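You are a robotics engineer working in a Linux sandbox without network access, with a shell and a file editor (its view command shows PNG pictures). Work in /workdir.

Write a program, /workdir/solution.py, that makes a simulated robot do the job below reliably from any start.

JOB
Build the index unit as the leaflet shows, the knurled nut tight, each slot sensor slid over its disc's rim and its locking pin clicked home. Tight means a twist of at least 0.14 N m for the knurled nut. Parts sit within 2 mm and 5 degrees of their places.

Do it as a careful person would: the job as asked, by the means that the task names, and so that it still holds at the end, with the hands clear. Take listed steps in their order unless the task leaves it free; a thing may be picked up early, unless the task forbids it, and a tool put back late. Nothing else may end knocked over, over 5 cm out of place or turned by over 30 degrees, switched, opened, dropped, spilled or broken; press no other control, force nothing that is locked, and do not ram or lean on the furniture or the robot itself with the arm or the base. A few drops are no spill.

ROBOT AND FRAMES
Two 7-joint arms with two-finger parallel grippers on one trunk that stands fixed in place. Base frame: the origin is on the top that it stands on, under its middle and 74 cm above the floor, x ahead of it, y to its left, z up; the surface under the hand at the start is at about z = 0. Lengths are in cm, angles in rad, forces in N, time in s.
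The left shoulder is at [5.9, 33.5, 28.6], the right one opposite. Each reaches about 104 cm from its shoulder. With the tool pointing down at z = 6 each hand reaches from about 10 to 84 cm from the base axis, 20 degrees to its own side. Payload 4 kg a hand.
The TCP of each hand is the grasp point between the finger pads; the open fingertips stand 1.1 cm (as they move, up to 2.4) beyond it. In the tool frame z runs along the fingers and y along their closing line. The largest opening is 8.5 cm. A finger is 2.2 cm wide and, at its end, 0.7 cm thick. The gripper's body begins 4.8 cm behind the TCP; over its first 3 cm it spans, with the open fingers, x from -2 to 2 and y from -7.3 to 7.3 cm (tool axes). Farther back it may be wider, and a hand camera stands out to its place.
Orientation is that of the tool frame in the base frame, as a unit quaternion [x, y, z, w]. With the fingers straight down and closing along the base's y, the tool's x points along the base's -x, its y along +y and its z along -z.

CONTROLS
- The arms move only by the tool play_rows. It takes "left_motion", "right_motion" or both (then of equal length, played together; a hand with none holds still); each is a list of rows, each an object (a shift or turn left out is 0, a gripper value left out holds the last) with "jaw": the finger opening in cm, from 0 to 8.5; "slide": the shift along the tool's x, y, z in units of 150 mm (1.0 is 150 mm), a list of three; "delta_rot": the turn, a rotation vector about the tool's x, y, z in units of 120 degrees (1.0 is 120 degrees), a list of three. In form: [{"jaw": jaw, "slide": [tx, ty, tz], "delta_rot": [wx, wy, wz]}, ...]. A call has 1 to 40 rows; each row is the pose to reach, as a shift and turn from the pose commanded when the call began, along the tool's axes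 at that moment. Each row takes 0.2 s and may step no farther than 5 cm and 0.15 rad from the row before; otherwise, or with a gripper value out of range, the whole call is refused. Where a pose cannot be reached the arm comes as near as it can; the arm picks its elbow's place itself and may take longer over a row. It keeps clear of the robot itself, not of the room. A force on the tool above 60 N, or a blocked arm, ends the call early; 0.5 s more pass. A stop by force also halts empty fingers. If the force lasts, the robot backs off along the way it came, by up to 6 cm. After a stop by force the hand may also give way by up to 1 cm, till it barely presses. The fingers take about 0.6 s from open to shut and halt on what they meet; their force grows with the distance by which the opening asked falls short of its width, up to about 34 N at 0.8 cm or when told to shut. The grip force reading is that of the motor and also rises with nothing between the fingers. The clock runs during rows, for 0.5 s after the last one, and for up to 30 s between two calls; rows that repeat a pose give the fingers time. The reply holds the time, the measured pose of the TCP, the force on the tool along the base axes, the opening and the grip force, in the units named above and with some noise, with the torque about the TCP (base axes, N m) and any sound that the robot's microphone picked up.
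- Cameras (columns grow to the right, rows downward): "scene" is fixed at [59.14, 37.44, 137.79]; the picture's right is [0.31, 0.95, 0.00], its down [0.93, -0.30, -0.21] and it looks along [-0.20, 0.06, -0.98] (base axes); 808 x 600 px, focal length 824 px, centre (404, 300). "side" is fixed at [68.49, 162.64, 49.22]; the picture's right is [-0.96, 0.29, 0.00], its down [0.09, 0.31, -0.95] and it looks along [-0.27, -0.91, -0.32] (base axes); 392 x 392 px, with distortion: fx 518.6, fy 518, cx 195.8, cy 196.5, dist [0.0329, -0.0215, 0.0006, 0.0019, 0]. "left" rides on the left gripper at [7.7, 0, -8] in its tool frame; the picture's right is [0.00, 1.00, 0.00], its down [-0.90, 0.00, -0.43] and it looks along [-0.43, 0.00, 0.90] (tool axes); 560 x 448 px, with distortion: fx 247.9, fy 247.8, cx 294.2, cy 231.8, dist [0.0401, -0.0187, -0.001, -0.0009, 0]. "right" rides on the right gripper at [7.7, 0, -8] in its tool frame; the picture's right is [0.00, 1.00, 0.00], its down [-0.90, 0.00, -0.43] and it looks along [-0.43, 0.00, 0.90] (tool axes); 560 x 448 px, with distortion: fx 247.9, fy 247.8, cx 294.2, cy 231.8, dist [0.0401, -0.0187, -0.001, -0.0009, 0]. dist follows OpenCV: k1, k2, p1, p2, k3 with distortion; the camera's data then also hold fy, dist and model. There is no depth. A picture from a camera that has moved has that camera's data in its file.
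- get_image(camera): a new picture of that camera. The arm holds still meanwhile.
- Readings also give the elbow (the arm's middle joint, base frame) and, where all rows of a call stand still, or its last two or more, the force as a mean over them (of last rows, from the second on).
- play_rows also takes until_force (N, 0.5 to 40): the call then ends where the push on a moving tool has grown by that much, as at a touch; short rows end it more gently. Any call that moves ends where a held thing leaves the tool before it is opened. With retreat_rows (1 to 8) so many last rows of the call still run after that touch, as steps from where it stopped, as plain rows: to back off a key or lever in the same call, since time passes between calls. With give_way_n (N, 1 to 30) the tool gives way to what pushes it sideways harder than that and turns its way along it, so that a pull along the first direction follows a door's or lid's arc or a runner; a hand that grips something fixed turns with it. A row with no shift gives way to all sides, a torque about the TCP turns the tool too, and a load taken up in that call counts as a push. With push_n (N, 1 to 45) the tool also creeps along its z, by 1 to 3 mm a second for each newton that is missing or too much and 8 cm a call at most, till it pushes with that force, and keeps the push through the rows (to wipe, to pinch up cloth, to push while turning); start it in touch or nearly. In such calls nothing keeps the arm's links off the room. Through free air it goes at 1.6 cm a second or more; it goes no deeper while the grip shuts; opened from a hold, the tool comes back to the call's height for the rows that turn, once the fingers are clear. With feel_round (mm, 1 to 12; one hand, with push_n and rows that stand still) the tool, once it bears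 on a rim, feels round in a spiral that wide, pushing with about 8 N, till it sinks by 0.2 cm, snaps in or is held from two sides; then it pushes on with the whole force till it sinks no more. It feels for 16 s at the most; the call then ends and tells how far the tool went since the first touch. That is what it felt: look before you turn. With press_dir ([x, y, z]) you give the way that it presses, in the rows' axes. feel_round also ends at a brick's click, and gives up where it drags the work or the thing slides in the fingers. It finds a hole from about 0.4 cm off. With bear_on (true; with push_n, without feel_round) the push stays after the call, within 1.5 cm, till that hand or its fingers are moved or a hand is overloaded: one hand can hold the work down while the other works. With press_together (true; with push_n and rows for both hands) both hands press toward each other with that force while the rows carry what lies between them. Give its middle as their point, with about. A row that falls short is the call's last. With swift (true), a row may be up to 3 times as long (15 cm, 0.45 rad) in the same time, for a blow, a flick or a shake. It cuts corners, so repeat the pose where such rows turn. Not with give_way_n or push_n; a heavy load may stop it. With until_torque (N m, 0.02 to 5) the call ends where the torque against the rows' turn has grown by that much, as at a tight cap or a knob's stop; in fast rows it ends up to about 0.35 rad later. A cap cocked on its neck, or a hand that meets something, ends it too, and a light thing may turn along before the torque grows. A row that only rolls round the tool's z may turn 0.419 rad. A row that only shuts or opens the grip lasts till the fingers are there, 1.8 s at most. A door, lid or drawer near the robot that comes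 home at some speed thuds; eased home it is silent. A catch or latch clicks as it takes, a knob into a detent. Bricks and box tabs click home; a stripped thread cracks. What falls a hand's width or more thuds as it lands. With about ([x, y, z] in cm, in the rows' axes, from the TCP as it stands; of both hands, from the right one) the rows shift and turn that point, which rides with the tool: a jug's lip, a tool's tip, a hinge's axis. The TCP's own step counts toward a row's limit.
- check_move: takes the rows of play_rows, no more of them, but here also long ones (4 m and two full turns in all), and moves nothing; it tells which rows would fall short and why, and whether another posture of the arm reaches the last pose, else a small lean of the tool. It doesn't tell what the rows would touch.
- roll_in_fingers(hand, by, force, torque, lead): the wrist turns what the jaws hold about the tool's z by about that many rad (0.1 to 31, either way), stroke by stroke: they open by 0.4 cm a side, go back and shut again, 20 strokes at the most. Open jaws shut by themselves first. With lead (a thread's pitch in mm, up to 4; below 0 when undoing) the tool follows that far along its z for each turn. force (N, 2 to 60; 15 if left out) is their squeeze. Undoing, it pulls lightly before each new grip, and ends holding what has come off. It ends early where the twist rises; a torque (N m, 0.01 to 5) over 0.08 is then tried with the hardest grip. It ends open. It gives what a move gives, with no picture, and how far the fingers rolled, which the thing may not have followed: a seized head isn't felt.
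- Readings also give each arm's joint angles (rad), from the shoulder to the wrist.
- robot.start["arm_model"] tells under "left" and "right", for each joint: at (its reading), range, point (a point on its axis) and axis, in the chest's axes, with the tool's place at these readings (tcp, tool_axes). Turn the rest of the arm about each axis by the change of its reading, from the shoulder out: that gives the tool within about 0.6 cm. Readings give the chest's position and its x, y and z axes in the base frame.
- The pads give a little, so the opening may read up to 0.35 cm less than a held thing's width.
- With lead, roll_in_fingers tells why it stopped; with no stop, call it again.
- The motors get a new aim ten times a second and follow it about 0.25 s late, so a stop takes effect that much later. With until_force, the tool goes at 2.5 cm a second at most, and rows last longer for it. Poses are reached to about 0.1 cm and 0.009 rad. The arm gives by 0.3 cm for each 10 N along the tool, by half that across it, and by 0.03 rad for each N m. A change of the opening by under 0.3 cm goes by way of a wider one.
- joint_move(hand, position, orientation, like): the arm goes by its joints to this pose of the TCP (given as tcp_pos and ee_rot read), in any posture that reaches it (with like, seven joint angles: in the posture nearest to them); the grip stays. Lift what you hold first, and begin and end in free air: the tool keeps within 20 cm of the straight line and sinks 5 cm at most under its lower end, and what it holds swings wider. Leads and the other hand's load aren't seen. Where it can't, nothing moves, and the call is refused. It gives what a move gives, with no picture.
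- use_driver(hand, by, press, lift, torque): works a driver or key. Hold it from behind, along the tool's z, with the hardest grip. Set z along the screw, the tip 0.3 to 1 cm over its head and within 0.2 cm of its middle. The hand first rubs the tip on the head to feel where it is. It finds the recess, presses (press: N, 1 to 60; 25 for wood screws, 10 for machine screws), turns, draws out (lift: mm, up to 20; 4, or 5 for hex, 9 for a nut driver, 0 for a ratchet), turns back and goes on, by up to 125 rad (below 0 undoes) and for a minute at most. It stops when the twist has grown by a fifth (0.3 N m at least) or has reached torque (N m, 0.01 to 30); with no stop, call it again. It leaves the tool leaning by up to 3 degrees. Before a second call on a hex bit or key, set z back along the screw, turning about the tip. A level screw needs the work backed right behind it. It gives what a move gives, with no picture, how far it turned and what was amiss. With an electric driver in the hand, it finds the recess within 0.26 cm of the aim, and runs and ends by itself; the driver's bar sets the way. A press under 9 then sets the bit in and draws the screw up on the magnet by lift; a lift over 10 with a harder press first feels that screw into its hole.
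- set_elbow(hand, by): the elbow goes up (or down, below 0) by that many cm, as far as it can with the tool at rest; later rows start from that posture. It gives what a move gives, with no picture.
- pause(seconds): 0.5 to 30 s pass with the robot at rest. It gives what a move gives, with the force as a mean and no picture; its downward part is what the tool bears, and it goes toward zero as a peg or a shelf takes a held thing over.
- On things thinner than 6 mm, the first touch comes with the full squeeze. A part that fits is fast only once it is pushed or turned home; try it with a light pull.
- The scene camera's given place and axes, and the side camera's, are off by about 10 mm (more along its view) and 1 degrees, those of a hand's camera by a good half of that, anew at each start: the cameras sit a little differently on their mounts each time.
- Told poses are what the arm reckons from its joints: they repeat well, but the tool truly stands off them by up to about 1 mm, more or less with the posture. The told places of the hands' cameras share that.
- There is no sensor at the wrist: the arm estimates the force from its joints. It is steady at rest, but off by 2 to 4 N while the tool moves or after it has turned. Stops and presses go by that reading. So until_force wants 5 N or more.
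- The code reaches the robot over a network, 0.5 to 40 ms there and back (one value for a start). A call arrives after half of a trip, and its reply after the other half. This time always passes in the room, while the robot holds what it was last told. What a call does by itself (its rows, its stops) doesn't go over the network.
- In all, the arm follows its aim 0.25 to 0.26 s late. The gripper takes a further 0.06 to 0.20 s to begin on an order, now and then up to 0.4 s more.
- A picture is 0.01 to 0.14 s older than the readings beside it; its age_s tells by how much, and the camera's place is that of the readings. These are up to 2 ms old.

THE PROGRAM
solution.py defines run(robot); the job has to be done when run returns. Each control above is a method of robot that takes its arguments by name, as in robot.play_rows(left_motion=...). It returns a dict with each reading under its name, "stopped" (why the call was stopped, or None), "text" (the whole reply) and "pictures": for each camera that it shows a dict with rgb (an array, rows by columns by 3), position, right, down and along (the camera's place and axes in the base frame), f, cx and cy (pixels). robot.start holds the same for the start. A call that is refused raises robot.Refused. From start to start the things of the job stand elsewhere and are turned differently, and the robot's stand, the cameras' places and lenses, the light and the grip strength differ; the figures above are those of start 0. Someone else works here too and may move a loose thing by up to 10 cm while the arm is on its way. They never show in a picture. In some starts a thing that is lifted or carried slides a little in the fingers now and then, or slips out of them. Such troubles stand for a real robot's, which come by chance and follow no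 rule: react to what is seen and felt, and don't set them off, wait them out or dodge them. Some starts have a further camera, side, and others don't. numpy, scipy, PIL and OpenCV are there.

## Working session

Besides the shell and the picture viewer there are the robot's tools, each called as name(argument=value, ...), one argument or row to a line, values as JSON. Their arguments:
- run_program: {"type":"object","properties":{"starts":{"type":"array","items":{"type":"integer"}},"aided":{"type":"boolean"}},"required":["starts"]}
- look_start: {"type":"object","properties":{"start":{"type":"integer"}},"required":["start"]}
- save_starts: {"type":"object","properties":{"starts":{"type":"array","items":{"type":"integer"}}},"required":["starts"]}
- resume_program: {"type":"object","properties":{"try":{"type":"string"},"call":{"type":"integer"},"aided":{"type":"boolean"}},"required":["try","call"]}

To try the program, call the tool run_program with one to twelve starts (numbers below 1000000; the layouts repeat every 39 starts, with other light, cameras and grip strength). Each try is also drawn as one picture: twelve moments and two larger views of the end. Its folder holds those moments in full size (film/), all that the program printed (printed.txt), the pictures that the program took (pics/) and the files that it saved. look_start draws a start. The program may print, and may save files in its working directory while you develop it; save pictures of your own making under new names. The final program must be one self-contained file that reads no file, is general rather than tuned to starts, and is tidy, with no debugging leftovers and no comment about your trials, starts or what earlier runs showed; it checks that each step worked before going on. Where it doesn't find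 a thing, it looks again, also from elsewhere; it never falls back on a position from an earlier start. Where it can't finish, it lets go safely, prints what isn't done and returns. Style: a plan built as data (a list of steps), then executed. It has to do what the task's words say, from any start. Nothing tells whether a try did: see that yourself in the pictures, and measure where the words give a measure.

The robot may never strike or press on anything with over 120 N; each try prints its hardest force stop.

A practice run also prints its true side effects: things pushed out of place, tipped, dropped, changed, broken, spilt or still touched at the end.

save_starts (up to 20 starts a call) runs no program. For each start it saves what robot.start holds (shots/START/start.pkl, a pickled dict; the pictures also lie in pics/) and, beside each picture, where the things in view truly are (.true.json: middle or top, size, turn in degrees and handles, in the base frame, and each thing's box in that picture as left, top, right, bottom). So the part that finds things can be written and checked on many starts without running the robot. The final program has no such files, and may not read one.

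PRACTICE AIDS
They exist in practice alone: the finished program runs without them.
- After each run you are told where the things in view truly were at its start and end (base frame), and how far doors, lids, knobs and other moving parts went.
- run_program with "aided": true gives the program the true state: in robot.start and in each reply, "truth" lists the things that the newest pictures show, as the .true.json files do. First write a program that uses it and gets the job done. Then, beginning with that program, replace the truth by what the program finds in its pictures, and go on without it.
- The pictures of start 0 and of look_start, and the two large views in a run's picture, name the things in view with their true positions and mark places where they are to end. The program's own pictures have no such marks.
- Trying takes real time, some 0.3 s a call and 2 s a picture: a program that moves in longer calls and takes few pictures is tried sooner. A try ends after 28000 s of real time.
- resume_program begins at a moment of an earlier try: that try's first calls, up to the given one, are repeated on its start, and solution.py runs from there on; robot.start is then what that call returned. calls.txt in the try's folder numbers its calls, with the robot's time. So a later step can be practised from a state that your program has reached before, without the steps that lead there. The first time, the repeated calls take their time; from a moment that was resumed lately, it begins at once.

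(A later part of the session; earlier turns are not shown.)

```bash
cd /workdir && cat src/30_vision.py
```

```text
# ------------------------------------------------------------------ vision

TOLD_MOUNT = pose(7.7, 0, -8, pitch=-25.46) @ pose(yaw=90)
TABLE_COLOUR = np.array([172, 166, 150])
STAY = np.zeros((1, 3))
ODDS_ASKEW = 0.85  # what a fit is worth that was free to lean


class Camera(NamedTuple):
    """The hand camera's place on the tool, its colour gains, and a margin round the fingers (px)."""
    mount: np.ndarray = TOLD_MOUNT
    gains: np.ndarray = np.ones(3)
    margin: int = 20


def ramp(values, zero, one):
    return np.clip((values - zero) / (one - zero), 0, 1)


def blur(image, sigma):
    return cv2.GaussianBlur(image, (0, 0), sigma)


def sample(image, pixels, interpolation=cv2.INTER_LINEAR):
    """The image's values at an array of pixels; zero outside it."""
    count = pixels.size // 2
    table = np.zeros((count // 256 + 1, 256, 2), np.float32)
    table.ravel()[:pixels.size] = pixels.ravel()
    values = cv2.remap(image, table, None, interpolation).reshape(-1, *image.shape[2:])
    return values[:count].reshape(*pixels.shape[:-1], *image.shape[2:])


def paint_maps(image, scale):
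    """For each paint, how much each pixel looks like it, from 0 to 1; scale is in px per cm."""
    hue, saturation, value = cv2.split(cv2.cvtColor(image, cv2.COLOR_RGB2HSV))
    coarse = cv2.resize(image, None, fx=1 / scale, fy=1 / scale, interpolation=cv2.INTER_AREA)
    around = cv2.resize(cv2.medianBlur(cv2.convertScaleAbs(coarse), 11), image.shape[1::-1])

    def tint(middle, width, pale):
        return ramp(np.abs(wrap(hue - middle)), width + 6, width) * ramp(saturation, pale, pale + 0.15)

    return dict(red=tint(355, 15, 0.2), orange=tint(23, 8, 0.4), gold=tint(48, 10, 0.25),
                green=tint(130, 35, 0.25), blue=tint(218, 15, 0.4), dark=ramp(value, 130, 80),
                black=0.6 * ramp(value, 70, 45) + 0.4 * ramp(value, 160, 110) * ramp(saturation, 0.5, 0.35),
                steel=ramp(np.abs(image - around).max(2), 5, 30) * ramp(saturation, 0.4, 0.25) * ramp(value, 35, 55))


def edge_field(image):
    """Squared gradients with their angle doubled, so that both polarities add up."""
    image = blur(image, 0.6)
    across, down = cv2.Scharr(image, -1, 1, 0) / 32, cv2.Scharr(image, -1, 0, 1) / 32
    return np.dstack([np.mean(across ** 2 - down ** 2, 2), np.mean(2 * across * down, 2)])


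class View:
    """A picture of the hand's camera, and where the tool stood for it."""

    FAINT_EDGE = 12

    def __init__(self, picture, tool, jaw, camera):
        self.picture, self.tool, self.jaw, self.camera = picture, tool, jaw, tool @ camera.mount
        image = np.float32(picture['rgb'] * camera.gains)
        paints = paint_maps(image, picture['f'] / max(self.camera[2, 3], 10))
        self.paints = {paint: np.uint8(255 * shares) for paint, shares in paints.items()}
        self.edges = edge_field(image)
        self.clear_edges = self.edges / (np.linalg.norm(self.edges, axis=2)[..., None] + self.FAINT_EDGE)
        self.open = np.ones(picture['rgb'].shape[:2], np.uint8)
        for corners in fingers(jaw) + [PALM]:
            cv2.fillConvexPoly(self.open, cv2.convexHull(np.int32(self.pixels(tool, corners))), 0)
        self.open = cv2.erode(self.open, None, iterations=camera.margin)

    def project(self, x, y, z):
        """Pixels of points that are given in the camera's frame."""
        lens, depth = self.picture, np.maximum(z, 1)
        k1, k2, p1, p2, k3 = map(float, lens.get('dist', [0] * 5))
        x, y = x / depth, y / depth
        square = np.minimum(x * x + y * y, 2.5)
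        gain = 1 + square * (k1 + square * (k2 + square * k3)) + 2 * (p1 * y + p2 * x)
        return np.stack([lens['cx'] + lens['f'] * (x * gain + p2 * square),
                         lens['cy'] + lens.get('fy', lens['f']) * (y * gain + p1 * square)], -1)

    def pixels(self, frame, points):
        return self.project(*apply(inverse(self.camera) @ frame, points).T)

    def moved_pixels(self, points, moves):
        """One row of pixels for each move of the points."""
        points, moves = apply(inverse(self.camera), points), moves @ self.camera[:3, :3]
        return self.project(*np.add(points.T[:, None], moves.T[..., None], dtype=np.float32, order='C'))

    def paint_at(self, paint, points, moves=STAY):
        return sample(self.paints[paint], self.moved_pixels(points, moves)) / 255

    def sees(self, points, blockers=()):
        seen = sample(self.open, self.pixels(np.eye(4), points), cv2.INTER_NEAREST) > 0
        for shape, frame in blockers:
            seen[seen] = ~shape.hides(apply(inverse(frame), points[seen]), (inverse(frame) @ self.camera)[:3, 3])
        return seen

    def outline(self, shape, frame, blockers=()):
        """The shape's edge points in view, their pixels and the edges' normals in the picture."""
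        points, ways = shape.outline((inverse(frame) @ self.camera)[:3, 3])
        seen = self.sees(apply(frame, points), blockers)
        pixels = self.pixels(frame, points[seen])
        runs = self.pixels(frame, points[seen] + 0.01 * ways[seen]) - pixels
        return points[seen], pixels, np.arctan2(runs[:, 0], -runs[:, 1])

    def find_edges(self, pixels, normals, reach):
        """How far along each normal the picture's edge lies, and how clear it is."""
        steps = np.linspace(-reach, reach, 21)
        around = pixels[:, None] + steps[:, None] * unit(normals)[:, None]
        energy = np.sum(sample(self.edges, around, cv2.INTER_CUBIC) * unit(2 * normals)[:, None], 2)
        before, here, after = energy[:, :-2], energy[:, 1:-1], energy[:, 2:]
        peaks = np.where((here > before) & (here > after) & (here > 0), here, 0)
        best = np.argmax(peaks ** 0.25 * np.exp(-(steps[1:-1] / reach) ** 2), 1)
        before, here, after, peak = [table[np.arange(len(best)), best] for table in (before, here, after, peaks)]
        nudge = np.clip((after - before) / (2 * np.maximum(2 * here - before - after, 1e-6)), -1, 1)
        return steps[best + 1] + nudge * reach / 10, peak / (peak + self.FAINT_EDGE)


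def edge_scores(shape, frame, views, moves=STAY, blockers=()):
    """The share of the outline that the pictures bear out, for each small move of the shape."""
    total, count = np.zeros(len(moves)), 5
    for view in views:
        points, _, normals = view.outline(shape, frame, blockers)
        edges = sample(view.clear_edges, view.moved_pixels(apply(frame, points), moves))
        total += np.tensordot(edges, np.float32(unit(2 * normals)))
        count += len(points)
    return total / count


def paint_scores(shape, frame, views, moves=STAY, blockers=()):
    """How well the shape's painted faces show their paints, for each small move of the shape."""
    product = 1
    for prism in shape.painted:
        total, count, face = np.full(len(moves), 0.5), 1, apply(frame, prism.face)
        for view in views:
            seen = face[view.sees(face, blockers if prism.solid else [*blockers, (shape, frame)])]
            total += view.paint_at(prism.paint, seen, moves).sum(1)
            count += len(seen)
        product *= total / count
    return product ** (1 / len(shape.painted))


def adjust(shape, views, placing, spread, reaches=(4, 2.5, 1.5), blockers=()):
    """Fit the numbers in placing(numbers, view), the shape's pose, to the pictures' edges."""
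    spread = np.array(spread, float)
    scaled = np.zeros(len(spread))
    for reach in reaches:
        matches = []
        for view in views:
            points, pixels, normals = view.outline(shape, placing(scaled * spread, view), blockers)
            if len(points):
                offsets, weights = view.find_edges(pixels, normals, reach)
                matches.append((view, points, unit(normals), np.sum(pixels * unit(normals), 1) + offsets, weights))

        def misfits(guess):
            rows = [guess]
            for view, points, normals, targets, weights in matches:
                error = np.sum(view.pixels(placing(guess * spread, view), points) * normals, 1) - targets
                rows.append(weights * error / np.sqrt(1 + (3 * error / reach) ** 2))
            return np.concatenate(rows)

        scaled = least_squares(misfits, scaled, method='lm', max_nfev=12 * len(spread)).x
    return scaled * spread


def paint_from_above(paint, points, views, blockers):
    total, weight = 0, 0.3
    for view in views:
        seen = view.sees(points, blockers) / (1 + np.sum((points - view.camera[:3, 3]) ** 2, 1) / 50 ** 2)
        total += seen * view.paint_at(paint, points)[0]
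        weight += seen
    return np.float32(total / weight)


def spots(prism, rest, views, area, blockers):
    """Places where the pictures agree on a round patch like this prism, the clearest first."""
    step = 0.4
    axes = [np.arange(low, high, step) for low, high in area]
    layer = grid(*axes, apply(rest, prism.middle)[2:])
    sigma = 0.75 * prism.offsets.mean() / step
    image = blur(paint_from_above(prism.paint, layer, views, blockers).reshape(len(axes[0]), -1), sigma)
    xx, xy, yy = [cv2.Sobel(image, -1, 2 - down, down) for down in range(3)]
    patch = -(xx + yy + 0.7 * np.hypot(xx - yy, 2 * xy)) * sigma ** 2 / 4
    peaks = np.flatnonzero((patch == cv2.dilate(patch, None, iterations=2)) & (patch > 0.05))
    return layer[peaks[np.argsort(-patch.flat[peaks])]]


def nearest_views(views, point, blockers):
    seeing = [view for view in views if view.sees(point[None], blockers)[0]]
    return sorted(seeing, key=lambda view: np.linalg.norm(view.camera[:3, 3] - point))[:4]


def settle(shape, frame, views, blockers=(), reaches=(2.5, 1.5), rise=0.05, tipping=False):
    """The frame, shifted and turned on the table, or tipped too, till it fits the pictures best."""
    middle = apply(frame, shape.middle)

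    def placing(numbers, view=None):
        return pose(*middle + numbers[:3], *numbers[3:]) @ shift(-middle) @ frame

    return placing(adjust(shape, views, placing, [0.5, 0.5, rise, 4] + [10, 10] * tipping, reaches, blockers))


def likeness(shape, frame, views, blockers=()):
    edges, paints = [scores(shape, frame, views, STAY, blockers)[0] for scores in (edge_scores, paint_scores)]
    return edges * np.sqrt(paints)


def best_fit(shape, frames, moves, views, blockers=()):
    scores = np.array([edge_scores(shape, frame, views, moves, blockers) for frame in frames])
    frame, move = np.unravel_index(scores.argmax(), scores.shape)
    return shift(moves[move]) @ frames[frame]


def settle_askew(shape, frame, views, blockers):
    """The frame, fitted to a thing that may have caught on something and leans."""
    middle = apply(frame, shape.middle)
    frames = [pose(*middle, 0, *tip) @ shift(-middle) @ frame for tip in grid(*[range(-16, 17, 8)] * 2)]
    frame = best_fit(shape, frames, grid(*[np.linspace(-0.3, 0.3, 9)] * 2, [-0.3, 0, 0.3]), views, blockers)
    return settle(shape, frame, views, blockers, (5, 3, 1.5), rise=0.3, tipping=True)


def clearance(points, things):
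    return np.min([shape.distance(apply(inverse(frame), points)) for shape, frame in things], 0)


def by_paint(shape, rest, turns, views, area, blockers):
    """Rough frames of the shape, resting so, on the patches of its paint."""
    moves = grid(*[np.linspace(-0.8, 0.8, 9)] * 2, [0])
    about_spot = shift(-apply(rest, shape.painted[0].middle)) @ rest
    for spot in spots(shape.painted[0], rest, views, area, blockers)[:12]:
        near = nearest_views(views, spot, blockers)[:3]
        frames = np.array([pose(*spot, 360 * turn / turns) @ about_spot for turn in range(turns)])
        paints = np.array([paint_scores(shape, frame, near, moves[::2]).max() for frame in frames])
        if near and paints.max() > 0.15:
            yield best_fit(shape, frames[paints > 0.75 * paints.max()], moves, near, blockers)


def by_edges(shape, rest, turns, views, area, blockers):
    """Rough frames of the shape, resting so: the best in each tile of the area, at each turn."""
    size, step = (10, 0.25) if turns > 1 else (5, 0.25) if np.ptp(area[0]) > 15 else (5, 0.08)
    moves = grid(*[np.arange(-size / 2, size / 2, step)] * 2, [0])
    middle = apply(rest, shape.middle)
    for tile in grid(*[np.arange(low + size / 2, high, size) for low, high in area], middle[2:]):
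        near = nearest_views(views, tile, blockers)[:3]
        for turn in range(turns * bool(near)):
            yield best_fit(shape, [pose(*tile, 360 * turn / turns) @ shift(-middle) @ rest], moves, near, blockers)


def best_first(found):
    return sorted(found, key=lambda sighting: -sighting[0])


def can_rest(shape, frame, known):
    """Whether the shape is borne by the table or a known thing there, and neither inside one nor round one."""
    points = apply(frame, shape.points)
    room = np.minimum(clearance(points, known), points[:, 2])
    if room.min() > 0.5 or np.mean(room < -0.35) > 0.03 or clearance(apply(frame, [shape.middle]), known)[0] < 0.1:
        return False
    others = np.vstack([apply(place, other.points) for other, place in known])
    return np.sum(clearance(others, [(shape, frame)]) < -0.4) < 3


def sightings(shape, rests, views, area, known, tipping=False):
    """Where the shape may rest so in that area, apart from the known things: (likeness, frame), the best first."""
    blockers = [(other, frame) for other, frame in known if other in (EASEL, ARM_BASE, TRUNK)]
    patch = shape.painted[0]

    def near(frame):
        return nearest_views(views, apply(frame, shape.middle), blockers)

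    def score(frame):
        return likeness(shape, frame, near(frame), blockers) * min(len(near(frame)) / 2, 1) * shape.odds(frame)

    rough = []
    for rest, turns in rests:
        plain = patch.paint == 'steel' or lean(rest) > 0 and not patch.solid
        rough += (by_edges if plain else by_paint)(shape, rest, turns, views, area, blockers)
    found = [(0, np.eye(4))]
    for frame in sorted((frame for frame in rough if can_rest(shape, frame, known)), key=score)[-12:]:
        frame = settle(shape, frame, near(frame), blockers)
        found.append((score(frame), frame))
        if tipping:
            frame = settle_askew(shape, frame, near(frame), blockers)
            found.append((ODDS_ASKEW * score(frame) * can_rest(shape, frame, known), frame))
    return best_first(found)


def turn_error(shape, frame, views):
    """The small angle by which a round thing is turned from the frame. Each view may be a little off by itself."""

    def placing(numbers, view):
        return shift(numbers[1:].reshape(-1, 3)[views.index(view)]) @ frame @ pose(yaw=numbers[0])

    return adjust(shape, views, placing, [20] + [0.2] * 3 * len(views), (3.5, 2.5, 2, 2))[0]


def find_turn(shape, frame, views):
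    """The frame of a round thing, turned till its flat or notch fits the pictures."""
    scores = [edge_scores(shape, frame @ pose(yaw=yaw), views)[0] for yaw in range(360)]
    frame = frame @ pose(yaw=gaussian_filter1d(scores, 3, mode='wrap').argmax())
    return frame @ pose(yaw=turn_error(shape, frame, views))


def find_notch(frame, views, blockers):
    """The home disc's frame, turned to where its rim changes shade; dark things may show through the notch."""
    ring, total = apply(frame, at_height(2.45 * unit(np.radians(np.arange(-90, 270))), 0.2)), 0
    for view in views:
        shade = np.log(sample(view.picture['rgb'], view.pixels(np.eye(4), ring)).mean(1) + 10)
        total += view.sees(ring, blockers) * np.minimum(np.abs(shade - median_filter(shade, 61, mode='wrap')), 0.6)
    return frame @ pose(yaw=gaussian_filter1d(total, 6, mode='wrap').argmax())


def find_leaflet(views, plate):
    """The leaflet leans somewhere behind the plate and roughly faces it."""
    frames = [plate @ pose(0, 18, 0.4, yaw, roll=60) for yaw in np.arange(-35, 35, 0.7)]
    near = nearest_views(views, apply(plate, [0, 22, 10]), ())
    frame = best_fit(LEAFLET, frames, np.outer(np.arange(-12, 15, 0.25), plate[:3, 1]), near)
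    frame = best_fit(LEAFLET, [frame], np.outer(np.arange(-25, 25, 0.2), frame[:3, 0]), near)
    frame = settle(LEAFLET, frame, near)
    return edge_scores(LEAFLET, frame, near)[0], frame


def calibrate(views, plate):
    """From pictures of the plate: the camera's true place on the hand, and the plate's frame."""
    spread = np.array([0.6, 0.6, 1, 0.01, 0.01, 0.01, 2, 2, 0.05, 3])
    moves = grid(*[np.linspace(-2.5, 2.5, 25)] * 2, [0])
    marks = grid([-2, 2], [-2, 2], [1.2])
    views = [view for view in views if view.sees(apply(plate, marks)).all()]
    fits = {}
    for view in views:
        frame = best_fit(PLATE, [plate @ pose(z=z, yaw=yaw) for z, yaw in grid([-1, 0, 1], [-2, 0, 2])], moves, [view])
        frame = settle(PLATE, frame, [view], rise=1)
        if edge_scores(PLATE, frame, [view])[0] > 0.5:
            fits[view] = view.pixels(frame, marks)

    def placing(numbers, view):
        return view.camera @ inverse(view.tool @ TOLD_MOUNT @ twist(numbers[:6])) @ plate @ pose(*numbers[6:])

    def misfits(numbers):
        errors = [view.pixels(placing(numbers, view), marks) - pixels for view, pixels in fits.items()]
        return np.r_[np.ravel(errors), numbers / spread]

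    rough = least_squares(misfits, 0 * spread, x_scale=spread, loss='soft_l1').x
    fine = rough + adjust(PLATE, views, lambda numbers, view: placing(rough + numbers, view), spread, (3, 2, 1.5))
    plate = plate @ pose(*fine[6:])
    table = apply(plate, at_height(circle(11), 0))
    colours = [sample(view.picture['rgb'], view.pixels(np.eye(4), table))[view.sees(table)] for view in views]
    gains = TABLE_COLOUR / np.median(np.vstack(colours), 0)
    return Camera(TOLD_MOUNT @ twist(fine[:6]), gains, 3), pose(*plate[:2, 3], 0, heading(plate[:, 0]))


def held_pose(shape, hold, view, broad):
    """The score and the pose, in the tool's frame, of a held thing that may have slid or swung in the fingers.

    One picture tells a large swing only of a broad thing."""
    pads = view.tool @ pose(z=fingertip(view.jaw) - 0.6)
    slides = np.outer(np.arange(-0.9, 0.3 + 0.6 * broad, 0.03), [0, 0, 1])

    def moved(frame, x, z, swing):
        return raised(pads @ pose(x, pitch=swing) @ inverse(pads) @ frame, z)

    def fit(swings, spread):
        rough = best_fit(shape, [moved(view.tool @ hold, 0, 0, swing) for swing in swings], slides, [view])
        frame = moved(rough, *adjust(shape, [view], lambda numbers, _: moved(rough, *numbers), spread, (3, 1.5)))
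        return edge_scores(shape, frame, [view])[0], inverse(view.tool) @ frame

    steady, swung = fit([0], [0.01, 0.3, 1]), fit(range(-18, 19, 2), [0.05, 0.3, 5])
    return swung if broad and swung[0] > steady[0] + 0.06 else steady
```

```bash
cd /workdir && cat src/25_things.py src/20_shapes.py src/50_arm.py; cat dev/build.sh; cat dev/g6.py; cat dev/lib.py; cat runs/057_start1006/printed.txt
```

```text
def slot(angle, width, inner, detail=1):
    corners = at_height(box([inner, 2.6], [-width / 2, width / 2]), 0)
    return Prism(apply(pose(yaw=angle), corners)[:, :2], 0, 0.2, detail=detail, hole=True)


def disc(paint, *cuts):
    return Shape(Prism(circle(2.74), 0, 0.2, paint), Prism(circle(1.2), 0.2, 1.1),
                 Prism(D_BORE, 0, 1.1, detail=3, hole=True), *cuts, falls=[UPSIDE_DOWN])


def sensor(paint, top):
    """About the foot of its post; the fork points to -x."""
    prong = box([-1.55, -0.75], [-0.4, 0.4])
    on_back, on_fork = pose(pitch=heading([-3.1, top - 1])), pose(pitch=-heading([1.1, top - 1.45]))
    return Shape(Prism(box([-0.75, 0.45], [-1, 1]), top - 1.75, top, paint),
                 Prism(box([-0.45, 0.45], [-1, 1]), 1, top - 1.75),
                 Prism(box([-0.45, 3.55], [-1, 1]), 0, 1, paint), Prism(circle(0.3, 2.37), 1),
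                 Prism(prong, top - 1.45, top - 1.1), Prism(prong, top - 0.55, top - 0.2),
                 turns=60, falls=[pose(roll=90), pose(roll=-90), on_back, on_fork])


ON_SIDE, UPSIDE_DOWN = pose(pitch=90), pose(pitch=180)
D_BORE = circle(0.61, flat=0.49)
PLATE = Shape(
    Prism(circle(2.3), 1.2, 2.45, 'dark'), Prism(box([-9.76, 9.76], [-3.58, 3.58]), 0, 1.2),
    Prism(circle(1.65), 2.45), Prism(box([-2.6, 2.6], [-3.37, -2.7]), 1.2, paint='gold'),
    *[Prism(circle(0.35, *at), 1.27) for at in grid([-8.8, 8.8], [-2.7, 2.7])],
    *[Prism(circle(0.3, x), 1.2) for x in (-6.08, 6.08)],
    *[Prism(box([2.7 * x, 3.28 * x], [-1.42, 1.42]), 1.2, 1.6) for x in (-1, 1)],
    *[Prism(box([3.28 * x, 9.36 * x], [1.05 * y, 1.42 * y]), 1.2, 1.42) for x, y in grid([-1, 1], [-1, 1])],
    turns=120)
BOARD = Shape(Prism(circle(0.6), 2.2, paint='dark'), Prism(box([-2.1, 10.9], [-2.8, 2.8]), 0, 2.2),
              Prism(circle(0.3, 5), 2.2), Prism(circle(0.3, 8.8), 2.2), turns=120)
BEARING = Shape(Prism(circle(1.33), 1.6, paint='red'), Prism(circle(1.58), 0, 1.6),
                Prism(circle(0.86), 1.6), Prism(circle(0.66), 1.6), falls=[ON_SIDE])
SHAFT = Shape(Prism(circle(1.1), 1.5, 2.3, 'steel'), Prism(circle(0.6), 0, 1.5),
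              Prism(circle(0.575, flat=0.43), 2.3, 7.3, detail=3), Prism(circle(0.38), 7.3, 8.05, 'steel'),
              Prism(circle(0.26), 8.2), falls=[pose(pitch=96)])
PULLEY = Shape(Prism(circle(2), 0, 1.8, 'gold'), Prism(D_BORE, 1.8, detail=3), falls=[ON_SIDE])
SLOTTED_DISC = disc('steel', *[slot(angle, 0.2, 2.27) for angle in range(0, 360, 30)])
SPACER = Shape(Prism(circle(1), 0.06, 0.94, 'red'), Prism(circle(0.63), 0.94), falls=[ON_SIDE])
HOME_DISC = disc('black', slot(-90, 0.75, 2.1, detail=2))
NUT = Shape(Prism(circle(1.28), 0.4, 1.4, 'gold'), Prism(circle(0.7), 0, 0.4),
            Prism(circle(0.4), 1.4), Prism(circle(0.4), 0), falls=[ON_SIDE, UPSIDE_DOWN])
TALL_SENSOR, SHORT_SENSOR = sensor('orange', 7.75), sensor('blue', 5.65)
PIN = Shape(Prism(circle(0.75), 1.95, 3.58, 'green'), Prism(circle(0.28), 0, 1.95),
            falls=[pose(pitch=88), UPSIDE_DOWN])
LEAFLET = Shape(Prism(box([-21, 21], [0, 29.7]), -0.05, 0), Prism(box([-10.1, 10.1], [0.8, 26.6]), 0),
                Prism(box([-20.2, 20.2], [9.4, 18]), 0))
EASEL = Shape(Prism(box([-21.2, 21.2], [-0.6, 30]), -10, 0.1))
ARM_BASE = Shape(Prism(circle(5.4)[::4], -1, 34))
TRUNK = Shape(Prism(circle(5.5)[::2], -1, 8), Prism(box([-11, 7.5], [-2.9, 2.9]), 6, 11),
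              Prism(box([-11, 1.7], [-2, 2]), 10, 80))


# ------------------------------------------------------------------ shapes

def circle(radius, x=0.0, y=0.0, flat=None):
    """A round polygon; flat cuts it off that far from its middle, on the -y side."""
    cut = np.arccos(flat / radius) if flat else np.pi / 32
    angles = np.linspace(cut, 2 * np.pi - cut, 32)
    return np.c_[x + radius * np.sin(angles), y - radius * np.cos(angles)]


def box(xs, ys):
    (left, right), (front, back) = sorted(xs), sorted(ys)
    return np.array([[left, front], [right, front], [right, back], [left, back]], float)


class Prism:
    """An upright prism over a convex polygon; with no height, a mark on a face."""

    def __init__(self, corners, low, high=None, paint=None, detail=1, hole=False):
        self.corners, self.paint = corners, paint
        self.solid = high is not None and not hole
        self.low, self.high = low, low if high is None else high
        sides = np.roll(corners, -1, 0) - corners
        lengths = np.linalg.norm(sides, axis=1)
        sides /= lengths[:, None]
        self.normals = sides[:, ::-1] * [1, -1]
        self.offsets = np.sum(self.normals * corners, 1)
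        self.sharp = np.sum(sides * np.roll(sides, 1, 0), 1) < 0.9
        self.spacing = 0.08 * np.sqrt(lengths.sum())
        run = np.arange(0.5, detail * lengths.sum() / self.spacing) * self.spacing / detail
        side = np.searchsorted(np.cumsum(lengths), run)
        self.rim = corners[side] + sides[side] * (run - (np.cumsum(lengths) - lengths)[side])[:, None]
        self.rim_ways = sides[side]
        self.middle = np.r_[self.rim.mean(0), (self.low + self.high) / 2]
        self.face = at_height(self.rim - self.spacing * self.normals[side], max(self.middle[2], self.high - 0.3))

    def edges(self, eye):
        """Points on the edges and the silhouette, and the way that each edge runs."""
        levels = {self.low, self.high}
        facing = self.normals @ eye[:2] > self.offsets
        posts = self.corners[self.sharp | (facing != np.roll(facing, 1))]
        heights = np.arange(self.low + self.spacing / 2, self.high, self.spacing)
        points = [at_height(self.rim, z) for z in levels] + [at_height(posts, z) for z in heights]
        ways = [at_height(self.rim_ways, 0)] * len(levels) + [at_height(0 * posts, 1)] * len(heights)
        return np.hstack([np.vstack(points), np.vstack(ways)])

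    def hides(self, points, eye):
        normals = np.vstack([at_height(self.normals, 0), [0, 0, 1], [0, 0, -1]])
        room = np.r_[self.offsets, self.high, -self.low] - 0.01 - points @ normals.T
        rate = (eye - points) @ normals.T + 1e-9
        share = room / rate
        return np.where(rate < 0, share, 0).max(1) < np.where(rate > 0, share, 1).min(1)

    def distance(self, points):
        beside = (points[:, :2] @ self.normals.T - self.offsets).max(1)
        beyond = np.maximum(points[:, 2] - self.high, self.low - points[:, 2])
        return np.where(np.minimum(beside, beyond) > 0, np.hypot(beside, beyond), np.maximum(beside, beyond))


class Shape:
    """A body made of prisms. It is looked for by the first painted one.

    turns: how many headings it takes to tell it from afar; falls: the ways that it can lie."""

    def __init__(self, *prisms, turns=1, falls=()):
        self.prisms = prisms
        self.painted = [prism for prism in prisms if prism.paint]
        self.drab = all(prism.paint in ('steel', 'black') for prism in self.painted)
        self.solids = [prism for prism in prisms if prism.solid]
        self.points = np.vstack([at_height(each.rim[::2], z) for each in self.solids for z in (each.low, each.high)])
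        self.height = self.points[:, 2].max()
        self.middle = np.array([0, 0, self.height / 2])
        self.rests = [(self.grounded(rest), 60 if 0 < lean(rest) < 170 else turns) for rest in (np.eye(4), *falls)]

    def heights(self, frame):
        return apply(frame, self.points)[:, 2]

    def grounded(self, frame):
        return raised(frame, -self.heights(frame).min())

    def hides(self, points, eye):
        return np.any([prism.hides(points, eye) for prism in self.solids], 0)

    def outline(self, eye):
        edges = np.vstack([prism.edges(eye) for prism in self.prisms])
        return np.hsplit(edges[~self.hides(edges[:, :3], eye)], 2)

    def odds(self, frame):
        """What a fit in that pose is worth. An underside that shows more lines than the top proves more."""
        below, above = [len(self.outline(np.array([0, 0, z]))[0]) for z in (-20, 20)]
        return (0.95 if lean(frame) > 1 else 1) * (np.sqrt(below / above) if upside_down(frame) else 1)

    def distance(self, points):
        """How far the points are from the body; beyond 3 cm, just that."""
        near = np.all((points > self.points.min(0) - 3) & (points < self.points.max(0) + 3), 1)
        distances = np.full(len(points), 3.0)
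        distances[near] = np.min([prism.distance(points[near]) for prism in self.solids], 0)
        return distances


# --------------------------------------------------------------------- arm

class Trouble(Exception):
    """Something did not go as planned."""


class OutOfReach(Trouble):
    """The arm cannot get to a pose."""


class Stuck(Exception):
    """There is no way to go on."""


class Arm:
    """One arm. It keeps its aim, the pose last commanded, since rows count from there."""

    def __init__(self, robot, side):
        self.robot, self.side, self.chain = robot, side, Chain(robot.start, side)
        self.reply = robot.start
        self.aim = self.tool()
        self.sounds = ''

    def reading(self, name):
        return self.reply[f'{self.side}_{name}']

    def tool(self):
        return twist(np.r_[self.reading('tcp_pos'), Rotation.from_quat(self.reading('ee_rot')).as_rotvec()])

    def jaw(self):
        return self.reading('gripper_width')

    def joints(self):
        return np.array(self.reading('joint angles'))

    def call(self, control, goal, **arguments):
        """Runs a control that is to end at goal; tells whether it ran to its end."""
        try:
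            self.reply = control(**arguments)
        except self.robot.Refused as refusal:
            raise OutOfReach(f'a move was refused: {refusal}') from refusal
        self.sounds += str(self.reply.get('heard', ''))
        short = any('out of reach' in key for key in self.reply)
        self.aim = self.tool() if short or self.reply['stopped'] else goal
        if short:
            raise OutOfReach('the arm fell short of a pose')
        return not self.reply['stopped']

    def play(self, poses, jaw=None, **stops):
        """Goes through the poses; tells whether it got to the last."""
        for first in range(0, len(poses), 20):
            part = poses[first:first + 20]
            steps = [untwist(inverse(self.aim) @ goal) for goal in part]
            rows = [dict(slide=list(step[:3] / 15), delta_rot=list(step[3:] / np.radians(120))) for step in steps]
            if jaw is not None:
                rows[0]['jaw'] = float(jaw)
            if not self.call(self.robot.play_rows, part[-1], **{f'{self.side}_motion': rows}, **stops):
                return False
        return True

    def line(self, goal, pace=2.0, **options):
        step = untwist(inverse(self.aim) @ goal)
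        count = int(max(np.linalg.norm(step[:3]) / pace, np.linalg.norm(step[3:]) / 0.1)) + 1
        return self.play([self.aim @ twist(step * (row + 1) / count) for row in range(count)], **options)

    def go_straight(self, goal):
        return apart(self.aim, goal) < 0.01 or self.line(goal)

    def lift(self, height, pace=1.0):
        """Goes up and clear, in spite of a stop on the way. Only a free hand stands where the arm aims."""
        goal = raised(self.aim, height)
        if not self.line(goal, pace):
            self.line(goal, pace)
        self.aim = self.tool()

    def turn(self, centre, angle, sink=0.0, pace=8.0, **options):
        """Turns about the upright line through centre, sinking as a screw does."""
        shares = np.linspace(0, 1, int(abs(angle) / pace) + 2)[1:]
        return self.play([raised(turned(self.aim, centre, angle * s), -sink * s) for s in shares], **options)

    def grip(self, jaw):
        self.play([self.aim], jaw)

    def swing(self, joints, goal):
        turn = Rotation.from_matrix(goal[:3, :3]).as_quat()
        return self.call(self.robot.joint_move, goal, hand=self.side, position=list(goal[:3, 3]),
                         orientation=list(turn), like=list(joints))

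    def sweep(self, joints, goal=None):
        """Goes straight to these joint angles. If that tips what it holds, the arm does it only by rows."""
        goal = self.chain.forward(joints)[0] if goal is None else goal
        try:
            return self.swing(joints, goal)
        except OutOfReach:
            count = int(np.abs(joints - self.joints()) @ [20, 20, 10, 15, 8, 8, 8]) + 2
            way = np.linspace(self.joints(), joints, count)[1:-1]
            return self.play([self.chain.forward(angles)[0] for angles in way] + [goal])

    def lift_elbow(self):
        with suppress(self.robot.Refused):
            self.reply = self.robot.set_elbow(hand=self.side, by=30)

    def view(self, camera):
        picture = self.robot.get_image(camera=self.side)['pictures'][self.side]
        axes = Rotation.from_matrix(np.c_[picture['right'], picture['down'], picture['along']])
        tool = twist(np.r_[self.reading('tcp_pos'), axes.as_rotvec()])
        tool[:3, :3] = tool[:3, :3] @ TOLD_MOUNT[:3, :3].T
        return View(picture, tool, self.jaw(), camera)
#!/bin/bash
# build.sh final | build.sh "python settings"
cd /workdir
if [ "$1" = final ]; then cat src/*.py > solution.py; else (cat src/*.py dev/wrap.py; echo "$1") > solution.py; fi
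python3 -c "import solution" && wc -l solution.py; rm -rf __pycache__
exec(open('/workdir/dev/lib.py').read())
for d in sorted(glob.glob('/workdir/runs/05[124]_*')):
    R=[r for r in recs(d.split('/')[-1]) if 'inspect' in r['who']][-5:]
    if not R: continue
    vs=[V(r) for r in R]; b=B(R[0])
    print(d[-8:],[int(sum(b.shows(n,v) for v in vs)) for n in ('short sensor','tall sensor','first pin','second pin')],end='; ')
import glob,pickle,sys,time
sys.path.insert(0,'/workdir/dev')
import __main__
for _f in sorted(glob.glob('/workdir/src/*.py')): exec(compile(open(_f).read(),_f,'exec'))
__main__.Camera=Camera
from util import sheet,crop
from lay import layout
from PIL import Image,ImageDraw
np.set_printoptions(suppress=True,precision=3,linewidth=200)
def told(p):
    C=shift(p['position']); C[:3,:3]=Rotation.from_matrix(np.c_[p['right'],p['down'],p['along']]).as_matrix(); return C
def mkview(p,mount=TOLD_MOUNT,doubt=3,off=0):
    T=told(p)@inverse(TOLD_MOUNT); T[:3,3]-=off
    return View(p,T,p.get('w',8.5),mount._replace(margin=doubt) if isinstance(mount,tuple) else Camera(mount,margin=doubt))
def overlay(v,things,size=300,half=None,dots=True,gamma=1):
    P=np.vstack([v.outline(s,f)[1] for s,f in things])
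    if not len(P): return Image.new('RGB',(size,size))
    c=np.round((P.max(0)+P.min(0))/2); h=half or int(np.ptp(P,axis=0).max()/2+7)
    im=crop(v.picture['rgb'],*c,h,size,gamma); d=ImageDraw.Draw(im)
    if dots:
        for u,w in (P-c+h+.5)*size/2/h: d.rectangle([u-.6,w-.6,u+.4,w+.4],fill=(255,0,255))
    return im
SH={'ball bearing':BEARING,'index shaft':SHAFT,'timing pulley':PULLEY,'slotted disc':SLOTTED_DISC,'spacer ring':SPACER,'home disc':HOME_DISC,'short slot sensor':SHORT_SENSOR,'tall slot sensor':TALL_SENSOR,'knurled nut':NUT,'locking pin':PIN,'shaft board':BOARD,'plate':PLATE}
def true_frame(t):
    F=pose(*t['centre'][:2],t['foot_top_z'][0],t['yaw'])
    return F@shift([-.95 if 'sensor' in t['name'] else -4 if 'board' in t['name'] else 0])
STARTS=[0,7,12,17,23,26,29,30,31,34,35,37]
def survey(i,mount=TOLD_MOUNT,doubt=20):
    s=pickle.load(open(f'/workdir/runs/025_start{i}/views.pkl','rb'))
    off=np.mean([(told(p)@inverse(TOLD_MOUNT))[:3,3]-p['cmd'][:3,3] for p in s],0)
    return [mkview(p,mount,doubt,off) for p in s]
NAMES={'bearing':'ball bearing','shaft':'index shaft','pulley':'timing pulley','spacer':'spacer ring','nut':'knurled nut','short sensor':'short slot sensor','tall sensor':'tall slot sensor','first pin':'locking pin','second pin':'locking pin'}
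def recs(pat):
    out=[]
    for f in sorted(glob.glob(f'/workdir/runs/{pat}/views.pkl')):
        for k,r in enumerate(pickle.load(open(f,'rb'))): r['run']=f.split('/')[-2]; r['k']=k; out.append(r)
    return out
def V(r):
    return View(dict(r['pic'],rgb=cv2.imdecode(r['png'],1)),r['tool'],r['jaw'],Camera(*r['cam']))
def TR(r,name=None,near=None):
    name=name or r['part']; c=[t for t in r['truth'] or [] if t['name']==NAMES.get(name,name)]
    near=r['tool'][:3,3] if near is None else near
    return min(c,key=lambda t:np.linalg.norm(np.array(t['centre'][:2])-near[:2])) if c else None
SHP={'plate':PLATE,'leaflet':EASEL,'board':BOARD,'left base':ARM_BASE,'right base':ARM_BASE,'trunk':TRUNK,**{p.name:p.shape for p in PARTS}}
def B(r):
    b=Bench.__new__(Bench); b.things={k:(SHP[k],F) for k,F in r['things'].items()}; return b
An attempt to set the nut on the thread failed: the arm was stopped on its way: stopped (left hand): the held thing left the tool; the commanded pose is now the measured one
An attempt to pin the short sensor failed: the arm was stopped on its way: stopped (left hand): the held thing left the tool; the commanded pose is now the measured one
An attempt to pin the short sensor failed: the first pin did not go in
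The index unit is built.
```

```bash
cd /workdir && ls runs/057_start1006/pics | grep png | tr '\n' ' ' | tail -c 1500; echo; cat dev/cs.py; cat runs/057_start1006/pics/675_left.json; sed -n 630,720p runs/057_start1006/calls.txt | tr '\n' ';'
```

```text
.png 499_left.png 501_left.png 503_left.png 505_left.png 522_left.png 524_left.png 526_left.png 528_left.png 530_left.png 534_left.png 536_left.png 538_left.png 540_left.png 542_left.png 557_left.png 559_left.png 561_left.png 564_left.png 566_left.png 568_left.png 570_left.png 573_left.png 579_left.png 590_left.png 594_left.png 596_left.png 599_left.png 605_left.png 616_left.png 620_left.png 622_left.png 625_left.png 636_left.png 638_left.png 640_left.png 642_left.png 647_left.png 655_left.png 659_left.png 663_left.png 667_left.png 671_left.png 675_left.png 679_left.png 683_left.png 687_left.png 691_left.png 695_left.png 699_left.png 703_left.png 708_left.png 712_left.png 716_left.png 720_left.png 724_left.png 728_left.png 732_left.png 736_left.png 740_left.png 744_left.png 748_left.png 752_left.png 756_left.png 771_left.png 773_left.png 777_left.png 779_left.png 781_left.png 783_left.png 785_left.png 787_left.png 793_left.png 801_left.png 811_left.png 813_left.png 817_left.png 819_left.png 822_left.png 830_left.png 834_left.png 838_left.png 842_left.png 846_left.png 850_left.png 854_left.png 858_left.png 862_left.png 866_left.png 870_left.png 878_left.png 887_left.png 889_left.png 893_left.png 897_left.png 902_left.png 908_left.png 915_left.png 917_left.png 921_left.png 924_left.png 930_left.png 937_left.png 941_left.png 945_left.png 953_left.png 957_left.png 960_left.png 962_left.png 964_left.png 966_left.png 969_left.png 971_left.png 973_left.png 975_left.png 977_left.png 
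import sys,glob
from PIL import Image,ImageDraw
run,out=sys.argv[1:3]; fs=sorted(glob.glob(f'/workdir/runs/{run}/pics/*_left.png'),key=lambda f:int(f.split('/')[-1].split('_')[0]))
sel=[fs[int(a)] if a[0]=='-' else f'/workdir/runs/{run}/pics/{a}_left.png' for a in sys.argv[3:]]
c=4 if len(sel)>6 else 3 if len(sel)>4 else 2; w=1400//c; h=w*4//5
S=Image.new('RGB',(c*w,h*((len(sel)+c-1)//c)))
for i,f in enumerate(sel):
    im=Image.open(f).convert('RGB').resize((w,h),Image.LANCZOS); ImageDraw.Draw(im).text((4,4),f.split('/')[-1][:-9],fill=(255,0,255),font_size=20); S.paste(im,(i%c*w,i//c*h))
S.save(f'/workdir/pics/{out}.png')
{"position": [43.62, 32.18, 11.88], "right": [-0.981, 0.194, -0.0067], "down": [0.1265, 0.665, 0.7361], "along": [0.1473, 0.7213, -0.6769], "f": 247.9, "cx": 294.2, "cy": 231.8, "fy": 247.8, "dist": [0.0401, -0.0187, -0.001, -0.0009, 0], "model": "radial", "age_s": 0.026}630 1228.6 s play_rows;631 1228.6 s get_image;632 1229.7 s play_rows;633 1232.0 s play_rows;634 1232.9 s play_rows;635 1232.9 s get_image;636 1234.0 s play_rows;637 1236.5 s play_rows;638 1237.2 s play_rows;639 1237.2 s get_image;640 1238.2 s play_rows;641 1240.6 s play_rows;642 1241.5 s play_rows;643 1241.5 s get_image;644 1242.5 s play_rows;645 1245.1 s play_rows;646 1245.8 s play_rows;647 1245.9 s get_image;648 1246.9 s play_rows;649 1249.2 s play_rows;650 1249.9 s play_rows;651 1249.9 s get_image;652 1250.9 s play_rows;653 1253.6 s play_rows;654 1254.5 s play_rows;655 1254.5 s get_image;656 1255.5 s play_rows;657 1258.0 s play_rows;658 1258.9 s play_rows;659 1258.9 s get_image;660 1259.9 s play_rows;661 1262.5 s play_rows;662 1263.4 s play_rows;663 1263.5 s get_image;664 1264.5 s play_rows;665 1266.9 s play_rows;666 1267.8 s play_rows;667 1267.8 s get_image;668 1268.8 s play_rows;669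 1271.3 s play_rows;670 1272.0 s play_rows;671 1272.0 s get_image;672 1273.0 s play_rows;673 1275.5 s play_rows;674 1276.4 s play_rows;675 1276.4 s get_image;676 1277.4 s play_rows;677 1280.1 s play_rows;678 1280.8 s play_rows;679 1280.9 s get_image;680 1281.9 s play_rows;681 1284.5 s play_rows;682 1285.4 s play_rows;683 1285.4 s get_image;684 1286.4 s play_rows;685 1289.0 s play_rows;686 1289.9 s play_rows;687 1289.9 s get_image;688 1291.0 s play_rows;689 1293.0 s play_rows;690 1294.0 s play_rows;691 1294.0 s get_image;692 1295.0 s play_rows;693 1297.3 s play_rows;694 1298.2 s play_rows;695 1298.2 s get_image;696 1299.3 s play_rows;697 1301.8 s play_rows;698 1302.7 s play_rows;699 1302.8 s get_image;700 1303.8 s play_rows;701 1306.3 s play_rows;702 1307.2 s play_rows;703 1307.3 s get_image;704 1308.3 s play_rows;705 1310.7 s play_rows;706 1311.4 s play_rows;707 1312.9 s play_rows;708 1315.5 s joint_move;709 1318.1 s joint_move;710 1319.7 s play_rows;711 1322.2 s play_rows;712 1322.9 s play_rows;713 1324.3 s play_rows;714 1325.8 s play_rows;715 1326.9 s play_rows;716 1334.9 s joint_move;717 1334.9 s get_image;718 1336.6 s joint_move;719 1336.6 s get_image;720 1337.8 s play_rows;
```

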